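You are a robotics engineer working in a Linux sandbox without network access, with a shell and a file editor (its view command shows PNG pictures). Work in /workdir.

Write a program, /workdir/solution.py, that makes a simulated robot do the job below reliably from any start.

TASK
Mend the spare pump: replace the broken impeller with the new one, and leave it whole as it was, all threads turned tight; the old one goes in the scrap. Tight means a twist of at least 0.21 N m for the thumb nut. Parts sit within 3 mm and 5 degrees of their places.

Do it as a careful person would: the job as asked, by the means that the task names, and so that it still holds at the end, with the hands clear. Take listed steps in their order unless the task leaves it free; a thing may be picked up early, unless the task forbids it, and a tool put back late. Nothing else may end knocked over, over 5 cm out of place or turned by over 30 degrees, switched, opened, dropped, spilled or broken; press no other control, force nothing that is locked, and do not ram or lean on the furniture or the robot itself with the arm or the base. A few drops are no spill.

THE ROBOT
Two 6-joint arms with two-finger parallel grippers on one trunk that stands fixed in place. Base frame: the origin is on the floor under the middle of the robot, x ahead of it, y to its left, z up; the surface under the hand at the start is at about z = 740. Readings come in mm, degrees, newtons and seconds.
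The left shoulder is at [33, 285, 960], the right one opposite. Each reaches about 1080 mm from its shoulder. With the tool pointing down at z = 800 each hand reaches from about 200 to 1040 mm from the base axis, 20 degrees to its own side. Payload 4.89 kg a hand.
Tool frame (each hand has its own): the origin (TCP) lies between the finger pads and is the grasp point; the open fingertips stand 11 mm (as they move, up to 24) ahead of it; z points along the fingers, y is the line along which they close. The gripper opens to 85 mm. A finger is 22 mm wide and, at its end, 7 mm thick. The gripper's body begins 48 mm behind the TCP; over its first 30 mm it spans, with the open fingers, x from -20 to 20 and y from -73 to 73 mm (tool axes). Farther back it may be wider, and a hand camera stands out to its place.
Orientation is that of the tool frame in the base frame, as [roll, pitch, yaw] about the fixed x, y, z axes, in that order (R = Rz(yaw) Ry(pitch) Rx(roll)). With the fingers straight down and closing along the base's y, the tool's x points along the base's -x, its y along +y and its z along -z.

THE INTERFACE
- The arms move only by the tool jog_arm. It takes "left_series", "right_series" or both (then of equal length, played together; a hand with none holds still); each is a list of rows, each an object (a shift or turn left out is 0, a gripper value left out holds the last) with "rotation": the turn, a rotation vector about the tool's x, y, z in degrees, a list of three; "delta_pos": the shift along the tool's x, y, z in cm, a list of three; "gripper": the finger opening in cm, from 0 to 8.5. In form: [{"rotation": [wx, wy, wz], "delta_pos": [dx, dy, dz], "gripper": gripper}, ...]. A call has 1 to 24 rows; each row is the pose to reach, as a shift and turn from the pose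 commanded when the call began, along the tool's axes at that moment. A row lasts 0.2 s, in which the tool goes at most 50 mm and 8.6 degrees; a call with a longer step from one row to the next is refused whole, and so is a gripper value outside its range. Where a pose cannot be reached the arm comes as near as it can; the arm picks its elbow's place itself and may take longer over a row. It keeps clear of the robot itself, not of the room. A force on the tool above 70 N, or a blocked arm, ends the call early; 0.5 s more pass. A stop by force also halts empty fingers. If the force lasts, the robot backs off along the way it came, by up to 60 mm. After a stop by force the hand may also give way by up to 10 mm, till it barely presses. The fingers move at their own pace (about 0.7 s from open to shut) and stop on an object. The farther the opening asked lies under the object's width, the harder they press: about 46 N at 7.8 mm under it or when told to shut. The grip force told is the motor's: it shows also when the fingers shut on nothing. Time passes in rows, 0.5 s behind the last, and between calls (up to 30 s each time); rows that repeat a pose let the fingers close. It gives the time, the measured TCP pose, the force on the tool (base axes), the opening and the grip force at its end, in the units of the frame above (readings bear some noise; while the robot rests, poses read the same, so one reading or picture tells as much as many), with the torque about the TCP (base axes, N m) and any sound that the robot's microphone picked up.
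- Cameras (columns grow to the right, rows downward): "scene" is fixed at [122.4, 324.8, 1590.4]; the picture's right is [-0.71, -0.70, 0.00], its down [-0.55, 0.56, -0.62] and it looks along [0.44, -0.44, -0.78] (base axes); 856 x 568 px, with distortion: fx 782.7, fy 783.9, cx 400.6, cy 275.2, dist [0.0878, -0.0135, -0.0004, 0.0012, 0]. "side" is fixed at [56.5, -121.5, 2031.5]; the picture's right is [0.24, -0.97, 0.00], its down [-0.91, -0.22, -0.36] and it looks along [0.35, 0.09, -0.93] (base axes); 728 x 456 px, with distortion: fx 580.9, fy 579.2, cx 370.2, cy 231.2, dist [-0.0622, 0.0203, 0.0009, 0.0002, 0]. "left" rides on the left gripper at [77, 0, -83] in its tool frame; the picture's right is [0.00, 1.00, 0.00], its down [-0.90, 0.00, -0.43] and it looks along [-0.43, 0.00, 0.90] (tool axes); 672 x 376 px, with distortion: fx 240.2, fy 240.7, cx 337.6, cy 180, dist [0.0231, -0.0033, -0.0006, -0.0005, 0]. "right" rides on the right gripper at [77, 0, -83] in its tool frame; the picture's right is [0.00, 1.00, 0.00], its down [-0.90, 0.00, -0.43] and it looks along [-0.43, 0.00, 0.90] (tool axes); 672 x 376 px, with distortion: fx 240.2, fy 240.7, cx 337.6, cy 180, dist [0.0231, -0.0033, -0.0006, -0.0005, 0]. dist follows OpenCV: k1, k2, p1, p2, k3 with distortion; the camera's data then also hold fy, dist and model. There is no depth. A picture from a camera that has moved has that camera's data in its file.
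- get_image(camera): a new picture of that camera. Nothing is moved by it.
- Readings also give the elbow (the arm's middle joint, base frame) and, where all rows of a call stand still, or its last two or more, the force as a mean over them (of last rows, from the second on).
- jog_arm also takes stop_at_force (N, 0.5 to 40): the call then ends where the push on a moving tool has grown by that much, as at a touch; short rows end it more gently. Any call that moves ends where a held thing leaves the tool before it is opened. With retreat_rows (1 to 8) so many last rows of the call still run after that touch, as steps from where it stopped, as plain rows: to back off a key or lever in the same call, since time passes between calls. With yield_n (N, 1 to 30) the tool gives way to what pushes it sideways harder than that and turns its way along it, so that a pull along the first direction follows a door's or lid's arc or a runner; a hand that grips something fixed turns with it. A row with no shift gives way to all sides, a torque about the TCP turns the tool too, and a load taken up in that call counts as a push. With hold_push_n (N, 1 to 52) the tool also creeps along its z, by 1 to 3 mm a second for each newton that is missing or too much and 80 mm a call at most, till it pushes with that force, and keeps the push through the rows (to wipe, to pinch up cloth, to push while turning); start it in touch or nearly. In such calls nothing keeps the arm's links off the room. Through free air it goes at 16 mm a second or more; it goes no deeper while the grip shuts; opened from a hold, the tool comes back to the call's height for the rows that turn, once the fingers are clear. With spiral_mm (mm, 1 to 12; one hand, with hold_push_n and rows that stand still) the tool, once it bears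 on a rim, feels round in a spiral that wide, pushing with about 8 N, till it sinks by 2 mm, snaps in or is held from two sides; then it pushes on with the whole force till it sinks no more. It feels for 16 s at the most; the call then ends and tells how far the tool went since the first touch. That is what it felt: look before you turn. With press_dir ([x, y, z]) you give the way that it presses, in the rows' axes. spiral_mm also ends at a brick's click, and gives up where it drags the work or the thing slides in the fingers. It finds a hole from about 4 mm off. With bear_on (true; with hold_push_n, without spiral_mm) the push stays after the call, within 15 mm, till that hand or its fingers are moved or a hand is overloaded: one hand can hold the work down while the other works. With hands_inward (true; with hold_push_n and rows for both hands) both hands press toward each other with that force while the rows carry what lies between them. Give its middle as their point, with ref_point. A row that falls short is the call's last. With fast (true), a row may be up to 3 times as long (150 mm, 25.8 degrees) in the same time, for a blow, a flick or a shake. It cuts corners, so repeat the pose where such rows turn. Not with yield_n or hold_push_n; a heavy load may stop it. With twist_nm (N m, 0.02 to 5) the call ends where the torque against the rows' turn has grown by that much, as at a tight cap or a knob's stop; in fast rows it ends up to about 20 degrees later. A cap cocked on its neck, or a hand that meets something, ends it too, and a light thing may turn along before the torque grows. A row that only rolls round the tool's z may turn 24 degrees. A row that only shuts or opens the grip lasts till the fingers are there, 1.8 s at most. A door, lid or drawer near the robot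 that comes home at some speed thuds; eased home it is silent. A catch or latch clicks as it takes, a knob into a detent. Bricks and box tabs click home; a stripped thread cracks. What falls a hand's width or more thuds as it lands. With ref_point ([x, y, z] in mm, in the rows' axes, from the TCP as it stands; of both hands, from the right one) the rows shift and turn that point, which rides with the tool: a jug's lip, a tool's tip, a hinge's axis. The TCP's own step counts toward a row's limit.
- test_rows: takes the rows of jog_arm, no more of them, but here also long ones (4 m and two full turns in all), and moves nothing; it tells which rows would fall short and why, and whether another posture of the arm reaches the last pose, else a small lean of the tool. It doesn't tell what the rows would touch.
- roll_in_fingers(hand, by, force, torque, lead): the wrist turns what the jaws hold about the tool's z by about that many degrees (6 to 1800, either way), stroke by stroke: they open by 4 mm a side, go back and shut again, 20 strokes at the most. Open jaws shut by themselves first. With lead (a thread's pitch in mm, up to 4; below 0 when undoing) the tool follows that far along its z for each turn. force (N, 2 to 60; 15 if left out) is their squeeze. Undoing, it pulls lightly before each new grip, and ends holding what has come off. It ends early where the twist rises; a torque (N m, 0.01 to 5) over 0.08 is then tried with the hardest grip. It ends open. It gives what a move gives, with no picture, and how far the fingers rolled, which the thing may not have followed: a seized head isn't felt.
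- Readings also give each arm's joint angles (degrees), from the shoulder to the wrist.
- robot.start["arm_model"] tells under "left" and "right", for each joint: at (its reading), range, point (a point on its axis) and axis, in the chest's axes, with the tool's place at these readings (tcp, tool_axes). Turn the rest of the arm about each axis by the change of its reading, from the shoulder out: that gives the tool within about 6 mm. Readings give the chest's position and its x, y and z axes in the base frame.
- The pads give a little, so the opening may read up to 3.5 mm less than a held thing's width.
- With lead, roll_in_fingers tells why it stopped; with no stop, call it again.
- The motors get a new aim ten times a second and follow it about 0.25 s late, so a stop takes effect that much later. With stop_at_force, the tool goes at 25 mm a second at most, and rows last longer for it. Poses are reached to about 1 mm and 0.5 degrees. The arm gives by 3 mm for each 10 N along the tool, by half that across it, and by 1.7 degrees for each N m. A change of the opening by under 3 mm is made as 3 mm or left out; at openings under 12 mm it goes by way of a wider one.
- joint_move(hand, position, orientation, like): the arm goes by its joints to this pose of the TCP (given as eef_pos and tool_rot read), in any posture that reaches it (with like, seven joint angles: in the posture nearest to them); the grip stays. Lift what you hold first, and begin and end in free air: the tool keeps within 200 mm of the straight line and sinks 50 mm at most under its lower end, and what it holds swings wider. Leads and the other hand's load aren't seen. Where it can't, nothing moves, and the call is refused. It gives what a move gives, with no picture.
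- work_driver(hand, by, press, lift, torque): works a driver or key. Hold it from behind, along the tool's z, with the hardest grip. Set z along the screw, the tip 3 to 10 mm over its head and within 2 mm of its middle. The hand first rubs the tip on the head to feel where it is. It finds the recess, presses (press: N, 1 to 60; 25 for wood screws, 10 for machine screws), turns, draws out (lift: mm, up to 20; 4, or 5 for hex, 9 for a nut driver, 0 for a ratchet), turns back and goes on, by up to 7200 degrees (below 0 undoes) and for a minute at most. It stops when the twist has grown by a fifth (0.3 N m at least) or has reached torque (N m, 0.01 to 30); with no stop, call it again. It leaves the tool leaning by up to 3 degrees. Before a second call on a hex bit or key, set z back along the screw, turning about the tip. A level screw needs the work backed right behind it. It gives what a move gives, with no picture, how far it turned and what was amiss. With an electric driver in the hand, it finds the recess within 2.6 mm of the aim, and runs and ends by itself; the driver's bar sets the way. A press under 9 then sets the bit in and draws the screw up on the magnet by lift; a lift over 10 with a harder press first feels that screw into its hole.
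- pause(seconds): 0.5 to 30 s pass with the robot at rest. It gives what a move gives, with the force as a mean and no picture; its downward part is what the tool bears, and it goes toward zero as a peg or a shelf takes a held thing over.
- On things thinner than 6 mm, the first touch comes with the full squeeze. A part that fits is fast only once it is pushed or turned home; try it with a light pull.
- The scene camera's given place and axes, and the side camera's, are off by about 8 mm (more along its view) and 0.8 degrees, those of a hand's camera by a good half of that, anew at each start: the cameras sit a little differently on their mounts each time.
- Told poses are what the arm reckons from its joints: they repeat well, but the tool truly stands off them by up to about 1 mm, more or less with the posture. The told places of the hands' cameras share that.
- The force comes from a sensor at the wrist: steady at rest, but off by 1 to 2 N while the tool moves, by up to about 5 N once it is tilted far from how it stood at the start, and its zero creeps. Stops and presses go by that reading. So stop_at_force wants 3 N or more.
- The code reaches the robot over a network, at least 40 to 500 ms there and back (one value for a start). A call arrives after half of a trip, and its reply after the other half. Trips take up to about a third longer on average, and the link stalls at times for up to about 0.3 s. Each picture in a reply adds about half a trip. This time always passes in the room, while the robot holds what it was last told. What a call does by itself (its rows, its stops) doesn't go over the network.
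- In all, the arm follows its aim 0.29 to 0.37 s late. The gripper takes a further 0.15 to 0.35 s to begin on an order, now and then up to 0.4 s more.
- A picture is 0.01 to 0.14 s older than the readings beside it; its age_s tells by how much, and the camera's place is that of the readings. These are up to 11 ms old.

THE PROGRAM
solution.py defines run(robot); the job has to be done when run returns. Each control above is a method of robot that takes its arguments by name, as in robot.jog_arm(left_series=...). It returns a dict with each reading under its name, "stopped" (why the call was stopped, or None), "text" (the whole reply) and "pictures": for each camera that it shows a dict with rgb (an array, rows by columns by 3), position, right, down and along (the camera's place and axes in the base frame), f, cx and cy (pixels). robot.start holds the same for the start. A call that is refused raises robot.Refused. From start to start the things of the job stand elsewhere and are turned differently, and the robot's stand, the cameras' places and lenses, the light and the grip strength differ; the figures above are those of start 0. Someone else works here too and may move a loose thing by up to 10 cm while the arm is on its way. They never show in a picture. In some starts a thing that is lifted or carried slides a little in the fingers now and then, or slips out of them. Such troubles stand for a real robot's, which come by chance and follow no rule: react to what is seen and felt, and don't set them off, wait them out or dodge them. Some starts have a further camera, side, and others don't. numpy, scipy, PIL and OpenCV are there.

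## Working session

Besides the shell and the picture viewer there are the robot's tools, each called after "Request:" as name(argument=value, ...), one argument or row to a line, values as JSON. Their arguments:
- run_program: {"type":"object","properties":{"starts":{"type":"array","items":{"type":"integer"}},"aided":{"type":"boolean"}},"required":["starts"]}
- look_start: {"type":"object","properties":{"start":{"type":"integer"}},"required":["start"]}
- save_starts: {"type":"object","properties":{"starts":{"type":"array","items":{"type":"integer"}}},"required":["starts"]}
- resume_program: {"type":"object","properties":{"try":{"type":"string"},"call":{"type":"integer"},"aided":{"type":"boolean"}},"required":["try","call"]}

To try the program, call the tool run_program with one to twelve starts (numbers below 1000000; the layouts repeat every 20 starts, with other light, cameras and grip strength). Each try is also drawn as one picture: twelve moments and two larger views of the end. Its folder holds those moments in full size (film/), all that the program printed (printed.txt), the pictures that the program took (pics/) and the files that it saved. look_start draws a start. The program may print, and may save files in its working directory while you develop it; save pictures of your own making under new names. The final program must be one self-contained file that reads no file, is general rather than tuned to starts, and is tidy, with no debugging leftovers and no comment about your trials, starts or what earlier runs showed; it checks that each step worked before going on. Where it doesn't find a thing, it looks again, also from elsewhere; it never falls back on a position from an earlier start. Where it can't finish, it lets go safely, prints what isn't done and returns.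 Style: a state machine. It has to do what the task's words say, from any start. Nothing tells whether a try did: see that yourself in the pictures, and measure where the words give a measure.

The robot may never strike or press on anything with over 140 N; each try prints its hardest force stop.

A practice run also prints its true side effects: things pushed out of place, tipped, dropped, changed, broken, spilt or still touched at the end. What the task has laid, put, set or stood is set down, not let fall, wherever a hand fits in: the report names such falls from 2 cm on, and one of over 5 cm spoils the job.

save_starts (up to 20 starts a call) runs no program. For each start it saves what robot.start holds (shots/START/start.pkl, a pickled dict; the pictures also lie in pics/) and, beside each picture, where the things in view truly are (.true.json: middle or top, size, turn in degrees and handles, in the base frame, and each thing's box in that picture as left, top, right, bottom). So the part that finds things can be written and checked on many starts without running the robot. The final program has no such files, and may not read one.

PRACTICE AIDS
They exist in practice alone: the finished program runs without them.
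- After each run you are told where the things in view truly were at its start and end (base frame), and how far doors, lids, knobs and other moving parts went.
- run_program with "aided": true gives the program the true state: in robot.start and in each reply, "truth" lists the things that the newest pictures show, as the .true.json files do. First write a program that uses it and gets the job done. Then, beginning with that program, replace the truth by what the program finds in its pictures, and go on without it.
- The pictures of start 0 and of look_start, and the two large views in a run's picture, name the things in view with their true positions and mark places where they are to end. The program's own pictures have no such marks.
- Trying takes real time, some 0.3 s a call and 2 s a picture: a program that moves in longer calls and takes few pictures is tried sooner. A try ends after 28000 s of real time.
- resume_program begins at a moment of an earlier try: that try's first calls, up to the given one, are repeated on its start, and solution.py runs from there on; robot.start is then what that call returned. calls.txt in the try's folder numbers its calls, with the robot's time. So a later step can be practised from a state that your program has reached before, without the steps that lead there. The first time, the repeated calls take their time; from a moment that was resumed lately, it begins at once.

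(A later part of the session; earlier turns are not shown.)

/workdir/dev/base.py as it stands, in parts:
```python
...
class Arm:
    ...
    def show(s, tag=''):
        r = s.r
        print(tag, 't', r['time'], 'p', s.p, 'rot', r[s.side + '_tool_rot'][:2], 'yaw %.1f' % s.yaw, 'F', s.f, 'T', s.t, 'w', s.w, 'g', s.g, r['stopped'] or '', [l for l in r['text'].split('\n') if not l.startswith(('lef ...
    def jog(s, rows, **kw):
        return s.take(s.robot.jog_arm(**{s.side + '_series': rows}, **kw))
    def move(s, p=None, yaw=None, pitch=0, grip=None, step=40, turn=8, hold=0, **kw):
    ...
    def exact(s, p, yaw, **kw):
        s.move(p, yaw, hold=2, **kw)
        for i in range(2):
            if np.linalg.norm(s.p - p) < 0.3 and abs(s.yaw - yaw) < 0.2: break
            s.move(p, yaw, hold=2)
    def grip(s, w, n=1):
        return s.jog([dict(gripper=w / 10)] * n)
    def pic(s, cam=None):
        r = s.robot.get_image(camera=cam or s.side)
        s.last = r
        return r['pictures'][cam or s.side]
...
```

View /workdir/v/a.png

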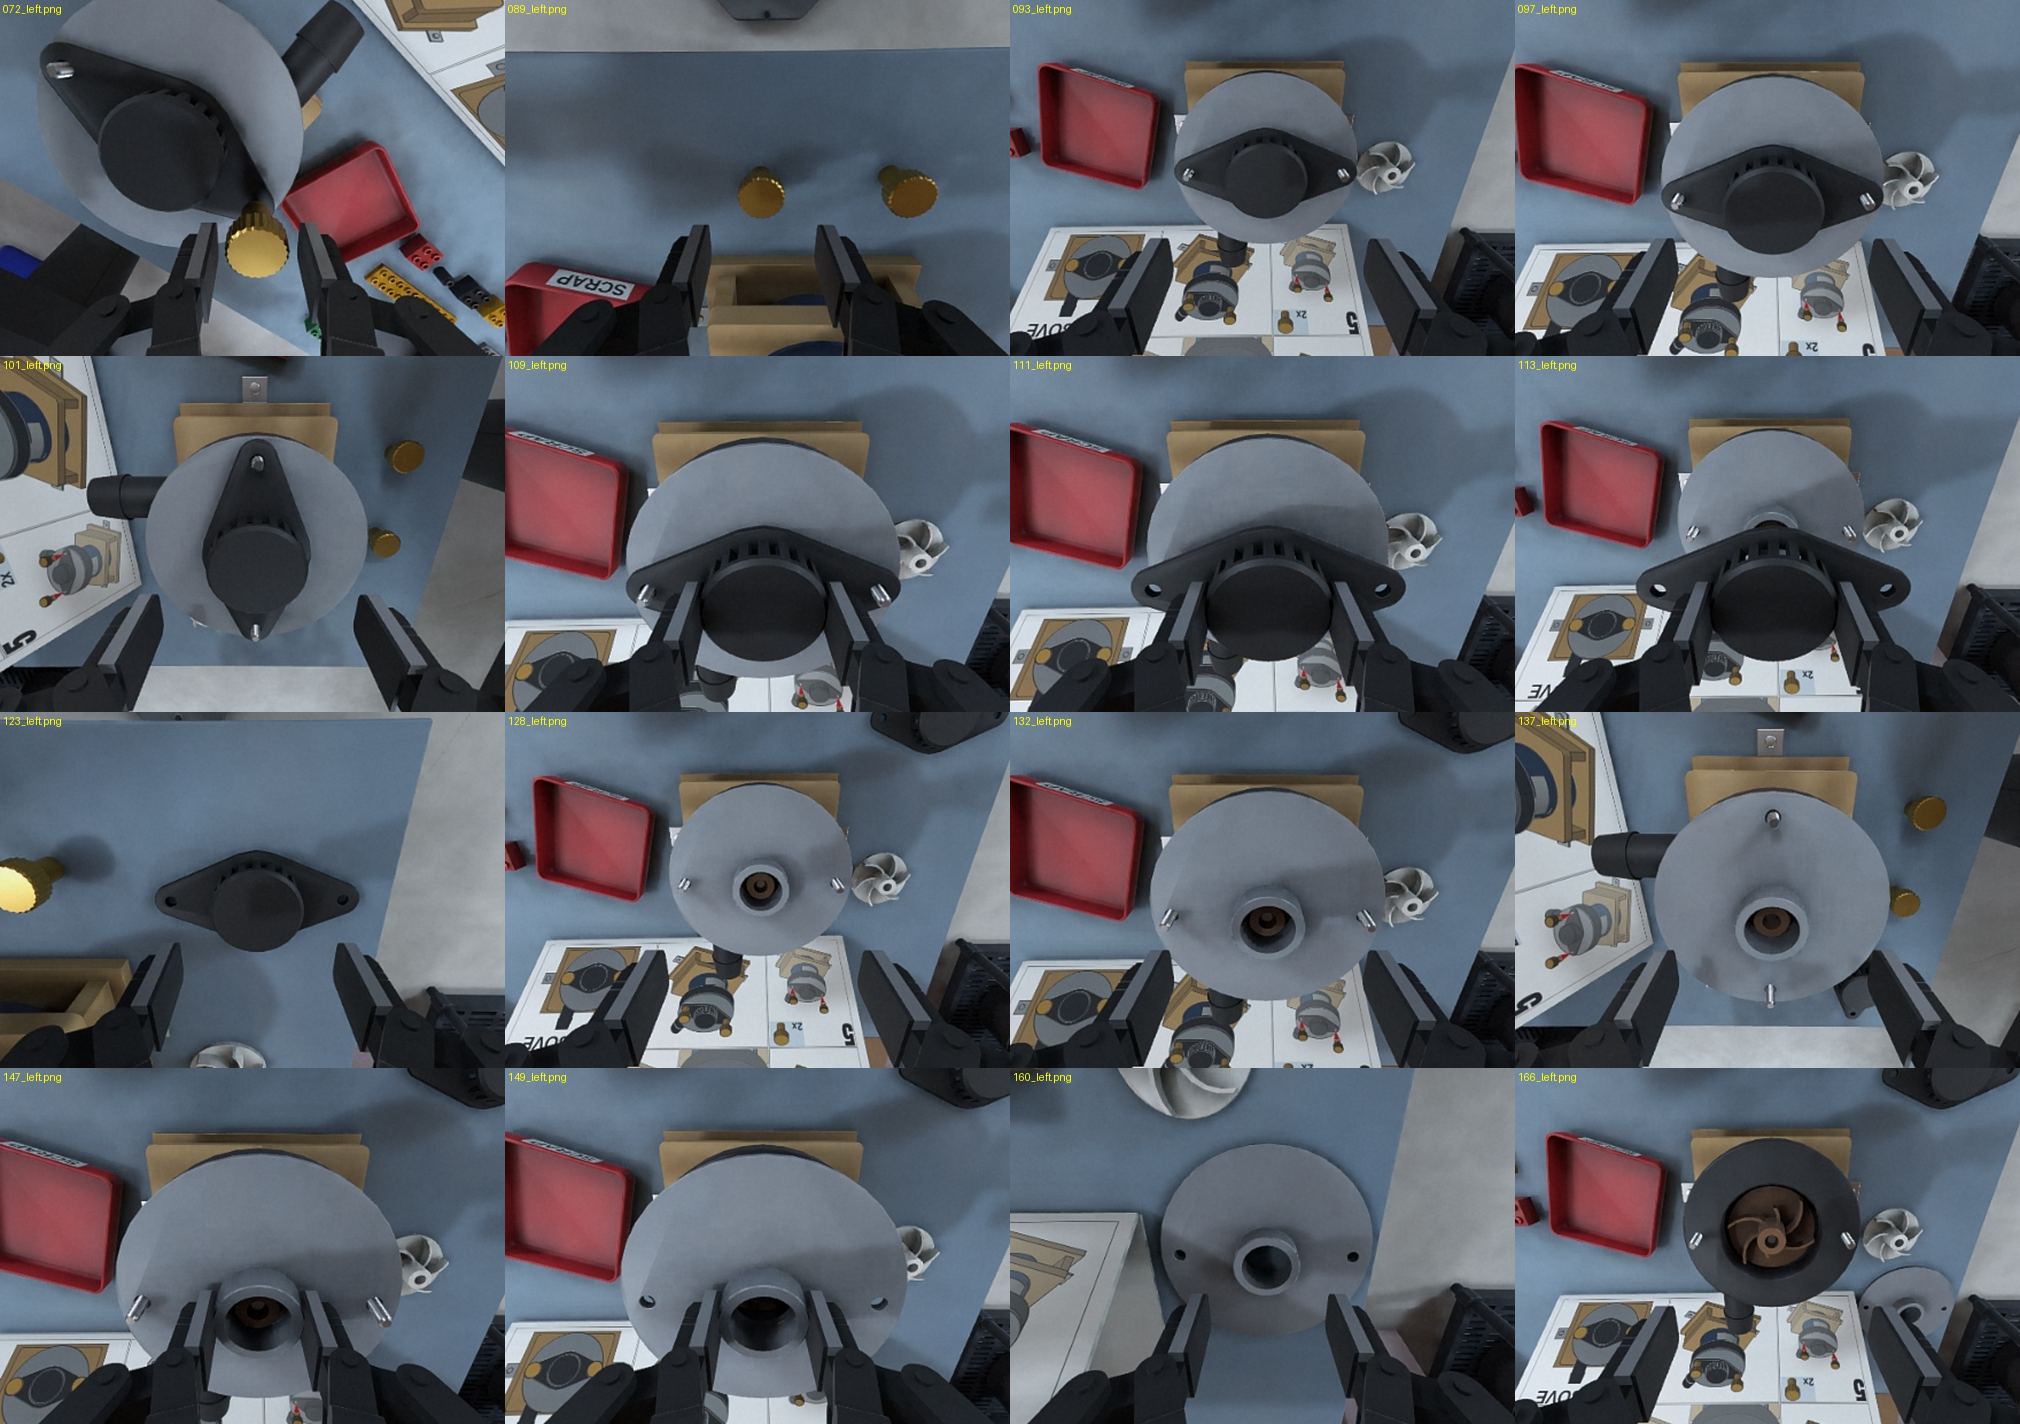

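View /workdir/v/b.png

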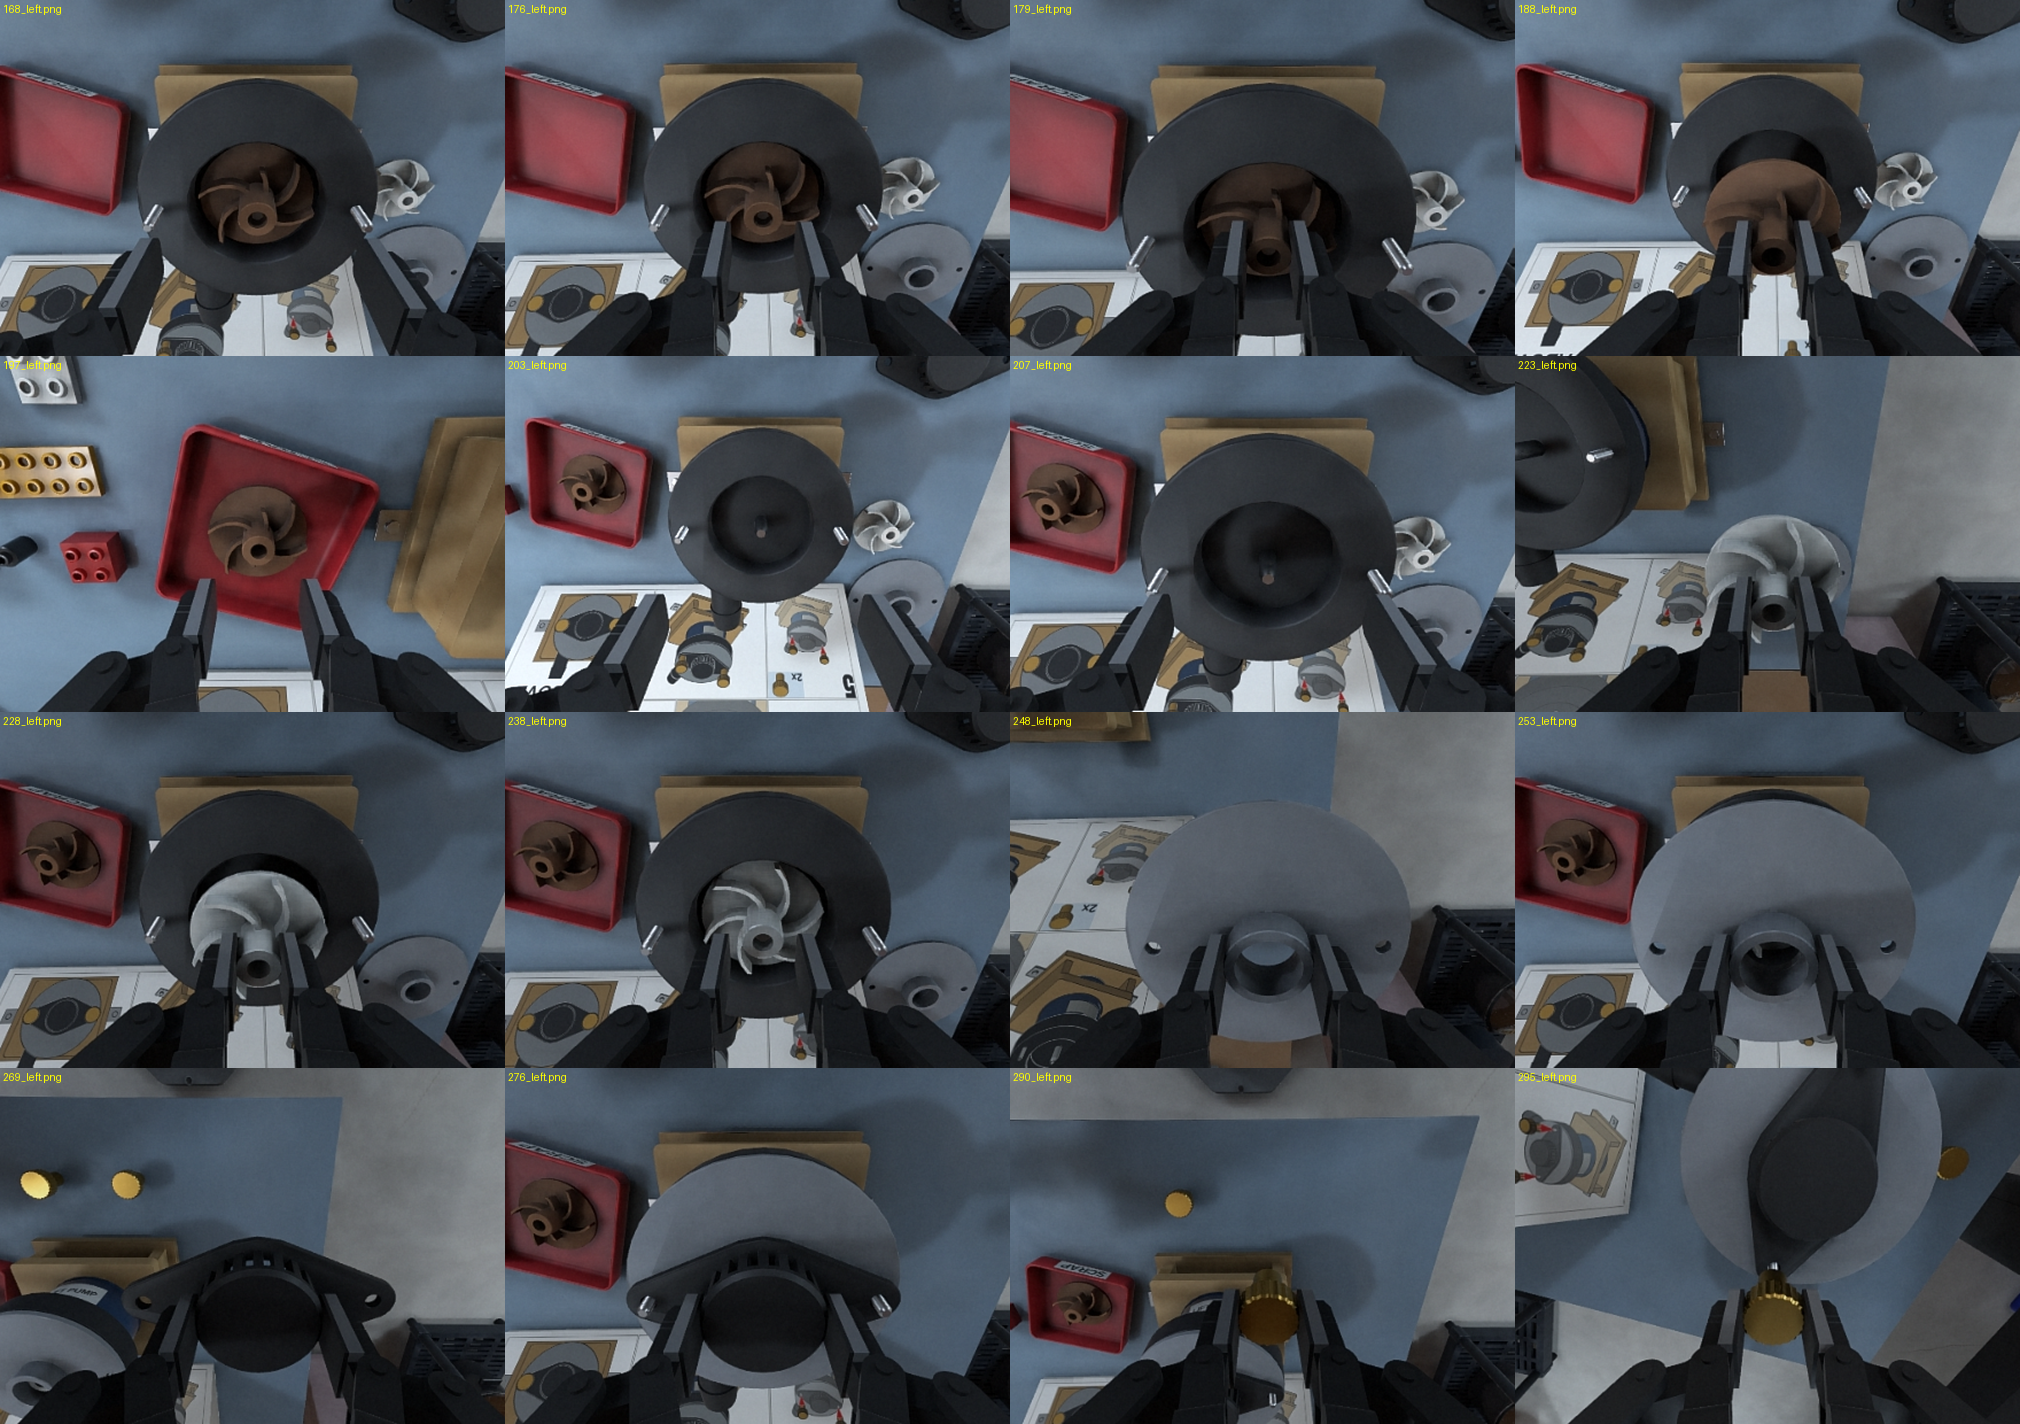

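```bash
cd /workdir; cat > dev/e10.py <<'EOF'
def rel(L, name):
    for t in L.r['truth']:
        if name in t['name'] and np.linalg.norm(np.array(t['centre']) - L.p) < 80: return np.array(t['centre']), t['yaw'], t['tilt']
def take(L, xy, z, w, yaw=0):
    L.move([L.p[0], L.p[1], max(L.p[2], 980)], L.yaw)
    L.move([xy[0], xy[1], 980], yaw, grip=w)
    L.exact([xy[0], xy[1], z + 25], yaw)
    L.move([xy[0], xy[1], z], yaw, step=4, stop_at_force=4)
    L.grip(0)
    L.move([xy[0], xy[1], z + 20], yaw, step=7)
    L.move([xy[0], xy[1], 970], yaw)
def trial(L, name, xy, zh, zs, cases, yaw0=0, force=4):
    for dx, dy, dyaw, spiral in cases:
        L.exact([xy[0] + dx, xy[1] + dy, zh], yaw0 + dyaw); before = rel(L, name); p0 = L.p.copy()
        L.move([xy[0] + dx, xy[1] + dy, zs], yaw0 + dyaw, step=2, stop_at_force=force, hold=2)
        print(name, (dx, dy, dyaw), 'before', before, 'tcp', p0, '-> z %.1f' % L.p[2], 'F', L.f, 'T', L.t, rel(L, name), flush=True)
        if spiral:
            L.jog([{}] * 3, hold_push_n=8, spiral_mm=spiral); L.show('   spiral'); print('    ', rel(L, name))
        L.move([L.p[0], L.p[1], zh], L.yaw, step=5)
def run(robot):
    L = Arm(robot, 'left'); L.show()
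    take(L, [575, 165], 778, 32); L.pic()
    L.move([520, 10, 970], 0); L.exact([520, 10, 930], 0); L.pic()
    trial(L, 'new imp', [520, 10], 930, 911, [(0, 0, 0, 0), (1, 0, 0, 0), (2, 0, 0, 0), (3, 0, 0, 0), (0, 2, 0, 0), (0, 3, 0, 0)], force=10)
    L.exact([520, 10, 930], 0)
    L.move([520, 10, 890], 0, step=1.5, stop_at_force=30); L.show('home')
    L.grip(32); L.move(L.p + [0, 0, 25], step=8)
    take(L, [690, 207], 770, 55, -1); L.pic()
    L.move([520, 10, 970], 0); L.exact([520, 10, 936], 0); L.pic()
    trial(L, 'cover', [520, 10], 936, 906, [(0, 0, 0, 0), (1, 0, 0, 0), (-1, 0, 0, 0), (1.7, 0, 0, 0), (-1.7, 0, 0, 0), (0, 1, 0, 0), (0, 1.7, 0, 0), (0, 0, 1, 0), (0, 0, -1, 0), (0, 0, 2, 0), (2.5, 1, 0, 4), (0, 0, 0, 0)])
    L.exact([520, 10, 936], 0); L.move([520, 10, 905], 0, step=2, stop_at_force=4); L.show('touch')
    L.grip(55); L.move(L.p + [0, 0, 25], step=8)
    take(L, [400, 191], 771, 70, 0); L.pic()
    L.move([520, 10, 970], 0); L.exact([520, 10, 938], 0); L.pic()
    trial(L, 'strainer', [520, 10], 938, 912, [(0, 0, 0, 0), (1, 0, 0, 0), (-1, 0, 0, 0), (1.7, 0, 0, 0), (0, 1.7, 0, 0), (0, 0, 1, 0), (0, 0, 2, 0), (2.5, 1, 0, 4)])
    L.exact([520, 10, 938], 0); L.move([520, 10, 910], 0, step=2, stop_at_force=4); L.show('touch')
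    L.grip(70); L.move(L.p + [0, 0, 25], step=8)
    take(L, [380, 60.6], 784, 42, 0); L.pic()
    L.move([520, 66, 970], 0); L.exact([520, 66, 950], 0); L.pic()
    trial(L, 'nut', [520, 66], 950, 935, [(0, 0, 0, 0), (1, 0, 0, 0), (-1, 0, 0, 0), (2, 0, 0, 0), (-2, 0, 0, 0), (0, 1, 0, 0), (0, 2, 0, 0), (0, -2, 0, 0), (3, 0, 0, 0), (2.5, 1, 0, 4)])
EOF
cat dev/base.py dev/e10.py > solution.py; tail -3 runs/007_start0/calls.txt; head -c 1500 runs/008_start0/printed.txt
```

```text
182 559.7 s jog_arm
183 561.2 s jog_arm
184 561.5 s get_image
 t 560.1 p [519.5  11.8 912.3] rot [179.8, 0.0] yaw 89.9 F [ 0.2 -0.6  0.7] T [ 0.07  0.05 -0.01] w 84.7 g 0.2  ['taken']
at t 572.1 p [575.  164.9 778.4] rot [180.0, 0.4] yaw 0.2 F [-0.1 -0.5  1.3] T [0.08 0.   0.01] w 32.5 g 0.1  
gripped t 573.8 p [575.  164.9 778.4] rot [180.0, 0.4] yaw 0.2 F [-0.1 -0.5  1.3] T [0.05 0.01 0.01] w 20.6 g 46.1  
     rel new impeller [  0.2   0.3 -23.5] [575.0, 166.0, 946.0] 178.0 0
     rel new impeller [  0.2  -0.5 -24.3] [520.0, 9.0, 906.0] 177.0 0
touch t 586.3 p [520.1   9.9 918.3] rot [-179.9, -0.1] yaw -0.3 F [-0.1 -0.5 -1.1] T [ 0.07  0.01 -0.01] w 20.6 g 45.9 stopped in row 8 (left hand): the force on the tool changed by as much as was asked; the commanded pose now lies on the row's line, as far along as the tool got 
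push t 588.6 p [520.3  10.  916.3] rot [-179.9, -0.1] yaw 0.3 F [-1.5  1.3  7.2] T [ 0.05  0.16 -0.02] w 20.6 g 45.6  
push t 590.8 p [520.    9.8 910. ] rot [-179.9, 0.0] yaw 0.3 F [-1.   0.5  6.8] T [0.11 0.09 0.  ] w 20.6 g 46.2  
push t 593.0 p [519.9   9.9 903.7] rot [179.9, -0.1] yaw -0.3 F [-0.6  0.1  6. ] T [ 0.04 -0.02 -0.01] w 20.6 g 46.0  
push t 595.3 p [519.9   9.8 900.3] rot [-180.0, 0.2] yaw 0.1 F [-2.1  1.2 12. ] T [-0.01 -0.02 -0.1 ] w 20.6 g 46.0  
     rel new impeller [  0.1   0.2 -24.3] [520.0, 10.0, 876.0] 178.0 0
     rel new impeller [  0.2   0.  -43. ] [520.0, 10.0, 877.0] 178.0 0
at t 610.4 p [689.6 207.3 769.8] rot [179.7, -0.1] yaw -0.9 F [0.3 0.  0.6] T [-0.01  0.05 -0.01] w 54.9 g 0.1  
g
```

Request:
resume_program(
  try="007_start0",
  call=211,
  aided=true,
)

```text
refused: call: 1 to 184 in that try
```

Request:
resume_program(
  try="007_start0",
  call=184,
  aided=true,
)

```text
start 0: the program ran to its end; ended at 998 s after 251 calls; force stops 0; side effects: lp nut0 is still touched; picture: runs/013_start0/film.png
truly, at the start (base frame, mm): new impeller middle [575.0, 165.0, 754.0], turned 178.0 degrees; pump cover middle [520.0, 10.0, 890.0], turned -90.0 degrees; intake strainer middle [520.0, 10.0, 897.0], turned -90.0 degrees; thumb nut middle [520.0, 66.0, 907.0], turned -90.0 degrees; thumb nut middle [520.0, -46.0, 907.0], turned -90.0 degrees; scrap top [525.0, -182.0, 744.0], turned -107.0 degrees; scrap tray middle [525.0, -182.0, 752.0], turned -107.0 degrees; red two-by-two brick middle [541.0, -299.0, 752.0], turned 91.0 degrees; black round brick middle [536.0, -354.0, 752.0], turned 87.0 degrees; white two-by-two building plate middle [426.0, -303.0, 745.0], turned 91.0 degrees; yellow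 two-by-ten building plate middle [483.0, -367.0, 745.0], turned -88.0 degrees; black round brick middle [425.0, -361.0, 752.0], turned 85.0 degrees; leaflet middle [760.0, -80.0, 873.0], turned -89.0 degrees; green two-by-four brick middle [368.0, -318.0, 752.0], turned -89.0 degrees; black two-by-two brick middle [543.0, -405.0, 752.0], turned 92.0 degrees; blue two-by-two sloped brick middle [425.0, -419.0, 752.0], turned -89.0 degrees
truly, at the end (base frame, mm): pump cover middle [520.0, 10.0, 910.0], turned -79.0 degrees; intake strainer middle [518.0, 12.0, 916.0], turned -94.0 degrees; thumb nut middle [523.0, 69.0, 930.0], turned 77.0 degrees; thumb nut middle [379.0, -30.0, 757.0], turned -85.0 degrees; broken impeller middle [524.0, -183.0, 758.0], turned -90.0 degrees; scrap top [525.0, -182.0, 744.0], turned -107.0 degrees; leaflet middle [760.0, -80.0, 873.0], turned -89.0 degrees; scrap tray middle [525.0, -182.0, 752.0], turned -107.0 degrees; black round brick middle [425.0, -361.0, 752.0], turned 85.0 degrees; blue two-by-two sloped brick middle [425.0, -419.0, 752.0], turned -89.0 degrees; yellow two-by-ten building plate middle [483.0, -367.0, 745.0], turned -88.0 degrees; black two-by-two brick middle [543.0, -405.0, 752.0], turned 92.0 degrees; orange round brick middle [358.0, -385.0, 752.0], turned 96.0 degrees; white two-by-three brick middle [367.0, -443.0, 752.0], turned -87.0 degrees; black round brick middle [536.0, -354.0, 752.0], turned 87.0 degrees; yellow two-by-two brick middle [545.0, -462.0, 752.0], turned -89.0 degrees
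.2 F [0.4 0.  0.6] T [-0.05  0.07  0.  ] (array([523.,  11., 916.]), -89.0, 0)
   spiral t 878.1 p [523.1  12.3 934.5] rot [180.0, 0.1] yaw -0.4 F [-0.8  1.3  9. ] T [-0.14  0.02  0.  ] w 56.0 g 45.4  ['the left tool went since the first touch: [0.6, 1.3, -0.6]']
     (array([523.,  12., 916.]), -90.0, 1)
touch t 885.1 p [520.1   9.9 934.6] rot [-179.9, 0.1] yaw -0.4 F [ 0.1 -0.8  0.8] T [0.1  0.02 0.02] w 56.0 g 45.2 stopped in row 5 (left hand): the force on the tool changed by as much as was asked; the commanded pose now lies on the row's line, as far along as the tool got 
nut (0, 0, 0) before (array([520.,  65., 926.]), 83.0, 0) tcp [520.3  65.8 949.8] -> z 943.1 F [ 0.6 -0.3  0. ] T [0.04 0.1  0.  ] (array([519.,  65., 926.]), 78.0, 0)
nut (1, 0, 0) before (array([520.,  66., 934.]), 78.0, 0) tcp [520.3  66.3 950.7] -> z 942.8 F [ 0.4 -0.5  0.7] T [ 0.03  0.02 -0.01] (array([522.,  66., 926.]), 78.0, 0)
nut (-1, 0, 0) before (array([519.,  65., 933.]), 78.0, 0) tcp [518.7  64.8 950.1] -> z 942.7 F [ 0.5 -0.3  1.2] T [0.03 0.03 0.  ] (array([519.,  66., 926.]), 78.0, 0)
nut (2, 0, 0) before (array([522.,  66., 933.]), 78.0, 1) tcp [521.9  65.9 950.2] -> z 942.7 F [ 0.6 -0.7  0.9] T [0.07 0.03 0.  ] (array([522.,  66., 926.]), 78.0, 0)
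nut (-2, 0, 0) before (array([518.,  66., 933.]), 77.0, 0) tcp [518.2  66.5 949.8] -> z 942.7 F [ 0.6 -0.4  1.2] T [0.03 0.07 0.  ] (array([518.,  65., 926.]), 77.0, 0)
nut (0, 1, 0) before (array([520.,  67., 934.]), 77.0, 0) tcp [520.   66.9 951. ] -> z 942.6 F [ 0.8 -0.8  0.9] T [0.1  0.07 0.  ] (array([520.,  67., 926.]), 77.0, 0)
nut (0, 2, 0) before (array([520.,  68., 933.]), 77.0, 0) tcp [519.9  68.1 949.8] -> z 942.7 F [ 0.4 -0.4  1.4] T [0.05 0.01 0.  ] (array([520.,  68., 926.]), 77.0, 0)
nut (0, -2, 0) before (array([520.,  64., 933.]), 77.0, 0) tcp [520.   63.8 949.8] -> z 942.5 F [ 0.  -0.1  1. ] T [0.01 0.   0.  ] (array([520.,  64., 926.]), 77.0, 0)
nut (3, 0, 0) before (array([523.,  66., 933.]), 77.0, 1) tcp [523.   65.7 950. ] -> z 942.7 F [ 0.1 -0.5  0.8] T [ 0.06 -0.03 -0.01] (array([523.,  65., 926.]), 77.0, 0)
nut (2.5, 1, 0) before (array([522.,  66., 934.]), 77.0, 1) tcp [522.1  66.5 950.4] -> z 942.8 F [0.9 0.  0.9] T [0.03 0.08 0.  ] (array([522.,  67., 926.]), 77.0, 1)
   spiral t 996.6 p [522.6  68.1 942.7] rot [-179.8, 0.0] yaw -0.3 F [-0.3 -2.2  8.1] T [-0.01  0.12 -0.01] w 26.9 g 45.8  ['the left tool went since the first touch: [0.0, 1.5, -0.1]']
     (array([522.,  68., 926.]), 77.0, 1)
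```

```bash
cd /workdir; cut -c1-230 runs/013_start0/printed.txt | sed 's/array//g' | head -40
```

```text
 t 560.1 p [519.6  11.7 912.5] rot [179.8, 0.0] yaw 89.9 F [ 0.2 -0.6  0.7] T [ 0.07  0.05 -0.01] w 84.7 g 0.0  ['taken']
new imp (0, 0, 0) before (([520.,  10., 907.]), 177.0, 0) tcp [519.9  10.2 930.5] -> z 913.7 F [-1.8  0.6  6.5] T [ 0.15  0.13 -0.01] (([520.,  10., 890.]), 178.0, 0)
new imp (1, 0, 0) before (([521.,  10., 907.]), 178.0, 0) tcp [520.6  10.5 930.8] -> z 915.9 F [-0.9 -0.3  0.6] T [0.1  0.05 0.  ] (([520.,  10., 892.]), 178.0, 1)
new imp (2, 0, 0) before (([522.,  10., 906.]), 177.0, 1) tcp [522.1  10.  929.5] -> z 916.8 F [-3.6 -0.2  1.2] T [0.1  0.12 0.  ] (([520.,  10., 893.]), 177.0, 1)
new imp (3, 0, 0) before (([523.,  10., 906.]), 178.0, 0) tcp [523.1  10.1 930. ] -> z 923.9 F [ 0.1 -0.2  1.6] T [0.02 0.01 0.  ] (([523.,  10., 900.]), 178.0, 0)
new imp (0, 2, 0) before (([519.,  12., 907.]), 178.0, 0) tcp [519.1  12.2 930.3] -> z 914.2 F [ 0.9 -1.6 -3.7] T [ 0.08  0.05 -0.01] (([520.,  10., 891.]), 178.0, 0)
new imp (0, 3, 0) before (([521.,  12., 907.]), 178.0, 0) tcp [520.9  12.4 930.3] -> z 914.8 F [ 0.5 -1.4 -2.4] T [0.01 0.06 0.01] (([520.,  10., 891.]), 177.0, 1)
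home t 648.0 p [520.   10.1 899.8] rot [180.0, 0.0] yaw 0.0 F [-5.4  4.2 28.9] T [ 0.08  0.21 -0.03] w 20.6 g 46.3  
cover (0, 0, 0) before (([520.,  10., 916.]), -83.0, 0) tcp [520.5  10.1 936. ] -> z 929.0 F [ 0.  -0.5  0.8] T [0.01 0.02 0.  ] (([520.,  10., 910.]), -83.0, 0)
cover (1, 0, 0) before (([521.,  10., 916.]), -83.0, 0) tcp [521.3  10.4 935.7] -> z 929.0 F [ 0.2 -0.2  0.7] T [-0.01  0.03  0.  ] (([521.,  10., 910.]), -83.0, 0)
cover (-1, 0, 0) before (([519.,  10., 916.]), -83.0, 0) tcp [519.6   9.8 935.9] -> z 929.0 F [0.8 0.  1.2] T [-0.04  0.08  0.01] (([519.,   9., 910.]), -83.0, 1)
cover (1.7, 0, 0) before (([522.,  10., 916.]), -83.0, 1) tcp [522.    9.9 935.6] -> z 929.0 F [ 0.2 -0.6  0.9] T [ 0.01  0.06 -0.02] (([521.,   9., 910.]), -83.0, 1)
cover (-1.7, 0, 0) before (([518.,  10., 916.]), -83.0, 1) tcp [518.5  10.1 936. ] -> z 929.0 F [ 0.5 -0.2  1.5] T [-0.01  0.03  0.01] (([518.,  10., 910.]), -83.0, 1)
cover (0, 1, 0) before (([520.,  11., 917.]), -83.0, 0) tcp [520.2  10.9 936.5] -> z 928.8 F [-0.1 -0.3  0.9] T [ 0.07 -0.04  0.  ] (([520.,  11., 910.]), -83.0, 0)
cover (0, 1.7, 0) before (([519.,  11., 917.]), -83.0, 0) tcp [519.7  11.3 936.4] -> z 928.9 F [ 0.1 -0.3  1.3] T [0.05 0.03 0.01] (([520.,  11., 910.]), -83.0, 0)
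cover (0, 0, 1) before (([520.,  10., 917.]), -82.0, 1) tcp [520.1   9.9 936. ] -> z 929.0 F [-0.2 -0.1  0.5] T [-0.03 -0.02 -0.02] (([520.,  10., 910.]), -82.0, 0)
cover (0, 0, -1) before (([520.,  10., 917.]), -84.0, 0) tcp [520.1  10.  936. ] -> z 928.7 F [-0.3 -0.4  0.9] T [ 0.02 -0.03 -0.01] (([520.,  10., 910.]), -84.0, 0)
cover (0, 0, 2) before (([520.,  10., 917.]), -80.0, 0) tcp [520.3  10.1 936.5] -> z 929.0 F [0.2 0.3 1.1] T [-0.04  0.03  0.  ] (([520.,  10., 910.]), -80.0, 0)
cover (2.5, 1, 0) before (([521.,  11., 917.]), -83.0, 0) tcp [521.8  11.3 936.4] -> z 928.8 F [ 0.  -0.3  1.3] T [ 0.01 -0.01  0.01] (([522.,  11., 910.]), -82.0, 0)
   spiral t 770.5 p [523.2  11.6 926.8] rot [-179.9, 0.0] yaw -0.6 F [-0.3  2.2  9.3] T [ 0.07  0.01 -0.1 ] w 38.8 g 40.9  ['the left tool went since the first touch: [1.2, 0.3, -1.8]']
     (([522.,  11., 909.]), -77.0, 1)
cover (0, 0, 0) before (([520.,  10., 918.]), -77.0, 1) tcp [520.6   9.6 935.3] -> z 927.1 F [-0.3  0.2  1.7] T [-0.09  0.05 -0.04] (([519.,  10., 910.]), -76.0, 1)
touch t 785.9 p [520.1   9.6 927.1] rot [-179.9, 0.0] yaw 0.3 F [ 0.1 -0.3  1.9] T [0.03 0.01 0.  ] w 38.8 g 39.9 stopped in row 7 (left hand): the force on the tool changed by as much as was asked; the commanded pose now lies on 
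strainer (0, 0, 0) before (([520.,  10., 919.]), -89.0, 0) tcp [520.2  10.1 938.1] -> z 935.2 F [ 0.  -0.6  1.6] T [0.11 0.05 0.  ] (([520.,  10., 916.]), -89.0, 0)
strainer (1, 0, 0) before (([521.,  10., 919.]), -89.0, 0) tcp [520.4  10.4 938.6] -> z 935.3 F [ 0.4 -0.5  1.3] T [0.08 0.04 0.  ] (([521.,  10., 916.]), -89.0, 0)
strainer (-1, 0, 0) before (([519.,  10., 919.]), -89.0, 0) tcp [518.8  10.2 938. ] -> z 935.2 F [ 0.4 -0.3  0.9] T [ 0.05  0.04 -0.03] (([519.,  10., 916.]), -89.0, 0)
strainer (1.7, 0, 0) before (([522.,  10., 919.]), -89.0, 0) tcp [521.7   9.8 937.9] -> z 935.3 F [-0.1 -0.4  1.1] T [0.08 0.   0.  ] (([522.,  11., 916.]), -89.0, 0)
strainer (0, 1.7, 0) before (([521.,  11., 919.]), -89.0, 0) tcp [521.1  11.6 938.7] -> z 935.2 F [ 0.1 -0.3  1. ] T [-0.02  0.05  0.  ] (([521.,  12., 916.]), -89.0, 0)
strainer (0, 0, 1) before (([520.,  10., 919.]), -88.0, 0) tcp [519.7  10.  937.9] -> z 935.2 F [ 0.3 -0.4  0.7] T [0.01 0.03 0.01] (([520.,  10., 916.]), -88.0, 0)
strainer (0, 0, 2) before (([520.,  10., 919.]), -87.0, 0) tcp [519.7   9.7 937.7] -> z 935.2 F [0.2 0.1 0.2] T [-0.04  0.03  0.01] (([520.,  10., 916.]), -87.0, 0)
strainer (2.5, 1, 0) before (([523.,  11., 919.]), -89.0, 0) tcp [522.6  11.1 937.9] -> z 935.2 F [0.4 0.  0.6] T [-0.05  0.07  0.  ] (([523.,  11., 916.]), -89.0, 0)
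   spiral t 878.1 p [523.1  12.3 934.5] rot [180.0, 0.1] yaw -0.4 F [-0.8  1.3  9. ] T [-0.14  0.02  0.  ] w 56.0 g 45.4  ['the left tool went since the first touch: [0.6, 1.3, -0.6]']
     (([523.,  12., 916.]), -90.0, 1)
touch t 885.1 p [520.1   9.9 934.6] rot [-179.9, 0.1] yaw -0.4 F [ 0.1 -0.8  0.8] T [0.1  0.02 0.02] w 56.0 g 45.2 stopped in row 5 (left hand): the force on the tool changed by as much as was asked; the commanded pose now lies on
nut (0, 0, 0) before (([520.,  65., 926.]), 83.0, 0) tcp [520.3  65.8 949.8] -> z 943.1 F [ 0.6 -0.3  0. ] T [0.04 0.1  0.  ] (([519.,  65., 926.]), 78.0, 0)
nut (1, 0, 0) before (([520.,  66., 934.]), 78.0, 0) tcp [520.3  66.3 950.7] -> z 942.8 F [ 0.4 -0.5  0.7] T [ 0.03  0.02 -0.01] (([522.,  66., 926.]), 78.0, 0)
nut (-1, 0, 0) before (([519.,  65., 933.]), 78.0, 0) tcp [518.7  64.8 950.1] -> z 942.7 F [ 0.5 -0.3  1.2] T [0.03 0.03 0.  ] (([519.,  66., 926.]), 78.0, 0)
nut (2, 0, 0) before (([522.,  66., 933.]), 78.0, 1) tcp [521.9  65.9 950.2] -> z 942.7 F [ 0.6 -0.7  0.9] T [0.07 0.03 0.  ] (([522.,  66., 926.]), 78.0, 0)
nut (-2, 0, 0) before (([518.,  66., 933.]), 77.0, 0) tcp [518.2  66.5 949.8] -> z 942.7 F [ 0.6 -0.4  1.2] T [0.03 0.07 0.  ] (([518.,  65., 926.]), 77.0, 0)
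nut (0, 1, 0) before (([520.,  67., 934.]), 77.0, 0) tcp [520.   66.9 951. ] -> z 942.6 F [ 0.8 -0.8  0.9] T [0.1  0.07 0.  ] (([520.,  67., 926.]), 77.0, 0)
```

```bash
cd /workdir; tail -1 runs/006_start0/calls.txt; python3 - <<'EOF'
s=open('dev/e10.py').read()
s=s[:s.index('def run')]
s=s.replace("print(name, (dx, dy, dyaw), 'before', before, 'tcp', p0, '-> z %.1f' % L.p[2], 'F', L.f, 'T', L.t, rel(L, name), flush=True)","print(name, (dx, dy, dyaw), 'err', (p0 - [*xy, zh]).round(1)[:2], 'yaw', before[1], '-> z %.1f' % L.p[2], 'F', L.f, 'T', L.t, 'w', L.w, flush=True)")
s+='''
def run(robot):
    L = Arm(robot, 'left'); L.show()
    L.exact([520, 10, 940], 0, grip=50)
    L.exact([520, 10, 910], 0, step=10)
    for yaw in range(-10, 36, 5):
        L.exact([520, 10, 910], yaw); L.grip(0); print(yaw, L.w, L.t, L.f, rel(L, 'cover')[1]); L.grip(50)
    L.exact([520, 10, 910], 15); L.grip(0); L.pic()
    L.move([520, 10, 936], 15, step=3); L.pic()
    trial(L, 'cover', [520, 10], 936, 906, [(0, 0, 0, 0), (1, 0, 0, 0), (-1, 0, 0, 0), (1.7, 0, 0, 0), (-1.7, 0, 0, 0), (0, 1, 0, 0), (0, 1.7, 0, 0), (0, 0, 1, 0), (0, 0, -1, 0), (0, 0, 2, 0), (2.5, 1, 0, 4), (0, 0, 0, 0)], 15)
    L.grip(55); L.move(L.p + [0, 0, 25], step=8)
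    take(L, [400, 191], 771, 70, 0); L.pic()
    L.move([520, 10, 970], 0); L.exact([520, 10, 938], 0); L.pic()
    trial(L, 'strainer', [520, 10], 938, 912, [(0, 0, 0, 0), (1, 0, 0, 0), (-1, 0, 0, 0), (1.7, 0, 0, 0), (0, 1.7, 0, 0), (0, 0, 1, 0), (0, 0, -1, 0), (0, 0, 2, 0), (2.5, 1, 0, 4)])
    L.exact([520, 10, 938], 0); L.move([520, 10, 910], 0, step=2, stop_at_force=4); L.show('touch')
    L.grip(70); L.move(L.p + [0, 0, 25], step=8)
    take(L, [380, 60.6], 784, 42, 0); L.pic()
    L.move([520, 66, 970], 0); L.exact([520, 66, 950], 0); L.pic()
    trial(L, 'nut', [520, 66], 950, 935, [(0, 0, 0, 0), (1, 0, 0, 0), (-1, 0, 0, 0), (2, 0, 0, 0), (-2, 0, 0, 0), (0, 1, 0, 0), (0, 2, 0, 0), (0, -2, 0, 0), (3, 0, 0, 0), (2.5, 1, 0, 4)])
'''
open('dev/e11.py','w').write(s)
EOF
cat dev/base.py dev/e11.py > solution.py
```

```text
115 452.0 s get_image
```

Request:
resume_program(
  try="006_start0",
  call=115,
  aided=true,
)

```text
start 0: the program ran to its end; ended at 903 s after 253 calls; force stops 0; side effects: lp nut0 is still touched; picture: runs/014_start0/film.png
truly, at the start (base frame, mm): new impeller middle [575.0, 165.0, 754.0], turned 178.0 degrees; pump cover middle [520.0, 10.0, 890.0], turned -90.0 degrees; intake strainer middle [520.0, 10.0, 897.0], turned -90.0 degrees; thumb nut middle [520.0, 66.0, 907.0], turned -90.0 degrees; thumb nut middle [520.0, -46.0, 907.0], turned -90.0 degrees; scrap top [525.0, -182.0, 744.0], turned -107.0 degrees; scrap tray middle [525.0, -182.0, 752.0], turned -107.0 degrees; red two-by-two brick middle [541.0, -299.0, 752.0], turned 91.0 degrees; black round brick middle [536.0, -354.0, 752.0], turned 87.0 degrees; white two-by-two building plate middle [426.0, -303.0, 745.0], turned 91.0 degrees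; yellow two-by-ten building plate middle [483.0, -367.0, 745.0], turned -88.0 degrees; black round brick middle [425.0, -361.0, 752.0], turned 85.0 degrees; leaflet middle [760.0, -80.0, 873.0], turned -89.0 degrees; green two-by-four brick middle [368.0, -318.0, 752.0], turned -89.0 degrees; black two-by-two brick middle [543.0, -405.0, 752.0], turned 92.0 degrees; blue two-by-two sloped brick middle [425.0, -419.0, 752.0], turned -89.0 degrees
truly, at the end (base frame, mm): new impeller middle [575.0, 165.0, 754.0], turned 178.0 degrees; pump cover middle [521.0, 10.0, 909.0], turned -100.0 degrees; intake strainer middle [520.0, 12.0, 916.0], turned -88.0 degrees; thumb nut middle [522.0, 69.0, 938.0], turned 88.0 degrees; thumb nut middle [379.0, -30.0, 757.0], turned -85.0 degrees; broken impeller middle [520.0, 10.0, 876.0], turned -90.0 degrees; scrap top [525.0, -182.0, 744.0], turned -107.0 degrees; leaflet middle [760.0, -80.0, 873.0], turned -89.0 degrees; scrap tray middle [525.0, -182.0, 752.0], turned -107.0 degrees; black round brick middle [425.0, -361.0, 752.0], turned 85.0 degrees; blue two-by-two sloped brick middle [425.0, -419.0, 752.0], turned -89.0 degrees; yellow two-by-ten building plate middle [483.0, -367.0, 745.0], turned -88.0 degrees; black two-by-two brick middle [543.0, -405.0, 752.0], turned 92.0 degrees; orange round brick middle [358.0, -385.0, 752.0], turned 96.0 degrees; white two-by-three brick middle [367.0, -443.0, 752.0], turned -87.0 degrees; black round brick middle [536.0, -354.0, 752.0], turned 87.0 degrees
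.  -0.4] yaw -89.0 -> z 934.3 F [0.7 0.  0.9] T [-0.02  0.09  0.  ] w 56.0
strainer (-1, 0, 0) err [-1.2  0.2] yaw -89.0 -> z 934.4 F [ 0.2 -0.1  0.5] T [-0.01  0.03  0.01] w 56.0
strainer (1.7, 0, 0) err [ 2.1 -0.2] yaw -89.0 -> z 934.2 F [-0.4  0.2  0.8] T [-0.04 -0.06  0.01] w 56.0
strainer (0, 1.7, 0) err [-0.3  1.9] yaw -89.0 -> z 934.4 F [-0.2 -0.1  0.8] T [-0.05  0.    0.  ] w 56.0
strainer (0, 0, 1) err [-0.8  0.6] yaw -88.0 -> z 934.4 F [ 0.3 -0.6  1.4] T [0.09 0.03 0.01] w 56.0
strainer (0, 0, -1) err [-0.7 -0.4] yaw -91.0 -> z 934.2 F [ 0.4 -0.3  0.6] T [0.03 0.06 0.  ] w 56.0
strainer (0, 0, 2) err [-0.7 -0.6] yaw -88.0 -> z 934.0 F [ 0.  -0.1  0.9] T [-0.01 -0.03 -0.01] w 56.0
strainer (2.5, 1, 0) err [2.8 1.1] yaw -90.0 -> z 934.3 F [0.1 0.  0.4] T [-0.04  0.03 -0.01] w 56.0
   spiral t 766.6 p [524.3  10.7 933.6] rot [-179.8, 0.2] yaw -0.2 F [-0.2  1.5  8.2] T [ 0.25 -0.03 -0.05] w 56.0 g 45.4  ['the left tool went since the first touch: [1.5, -0.4, -0.7]']
     (array([524.,  10., 916.]), -90.0, 1)
touch t 773.5 p [519.7   9.9 933.6] rot [-179.8, 0.2] yaw 0.4 F [-0.4  0.2  1.5] T [-0.05 -0.02 -0.03] w 56.0 g 45.2 stopped in row 4 (left hand): the force on the tool changed by as much as was asked; the commanded pose now lies on the row's line, as far along as the tool got 
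nut (0, 0, 0) err [ 0.1 -0.3] yaw 89.0 -> z 934.7 F [-0.1 -1.5 27.1] T [ 0.01  0.07 -0.01] w 27.6
nut (1, 0, 0) err [1.1 0. ] yaw 89.0 -> z 935.1 F [ 0.1 -0.6 -0.4] T [ 0.08  0.03 -0.01] w 27.6
nut (-1, 0, 0) err [-0.1  0. ] yaw 88.0 -> z 935.4 F [ 0.1 -0.1  0.1] T [0.   0.02 0.  ] w 27.6
nut (2, 0, 0) err [ 1.8 -0.2] yaw 88.0 -> z 935.4 F [ 0.6 -1.1 -0.1] T [0.15 0.1  0.01] w 27.6
nut (-2, 0, 0) err [-0.8 -0.5] yaw 89.0 -> z 935.0 F [ 0.8 -0.1  0.1] T [0.01 0.12 0.01] w 27.6
nut (0, 1, 0) err [0.3 1.4] yaw 89.0 -> z 935.2 F [ 0.1 -0.4  0.5] T [ 0.03  0.03 -0.01] w 27.6
nut (0, 2, 0) err [0.4 1.8] yaw 89.0 -> z 934.5 F [ 0.3 -0.4  1.2] T [0.05 0.06 0.  ] w 27.6
nut (0, -2, 0) err [-0.6 -2.6] yaw 89.0 -> z 935.2 F [ 0.2 -0.7 -0.5] T [ 0.11  0.05 -0.01] w 27.6
nut (3, 0, 0) err [ 3.  -0.2] yaw 88.0 -> z 935.0 F [-0.3 -0.6  0.6] T [ 0.06 -0.03  0.  ] w 27.6
nut (2.5, 1, 0) err [2.5 0.5] yaw 89.0 -> z 934.8 F [ 0.1 -0.1  0.1] T [0.   0.03 0.  ] w 27.6
   spiral t 901.2 p [522.2  67.5 934.4] rot [-179.8, 0.3] yaw -0.1 F [-1.5 -1.9  7.6] T [ 0.1  -0.03 -0.02] w 27.6 g 45.9  ['the left tool went since the first touch: [-0.2, 1.0, -0.1]']
     (array([522.,  67., 926.]), 89.0, 0)
```

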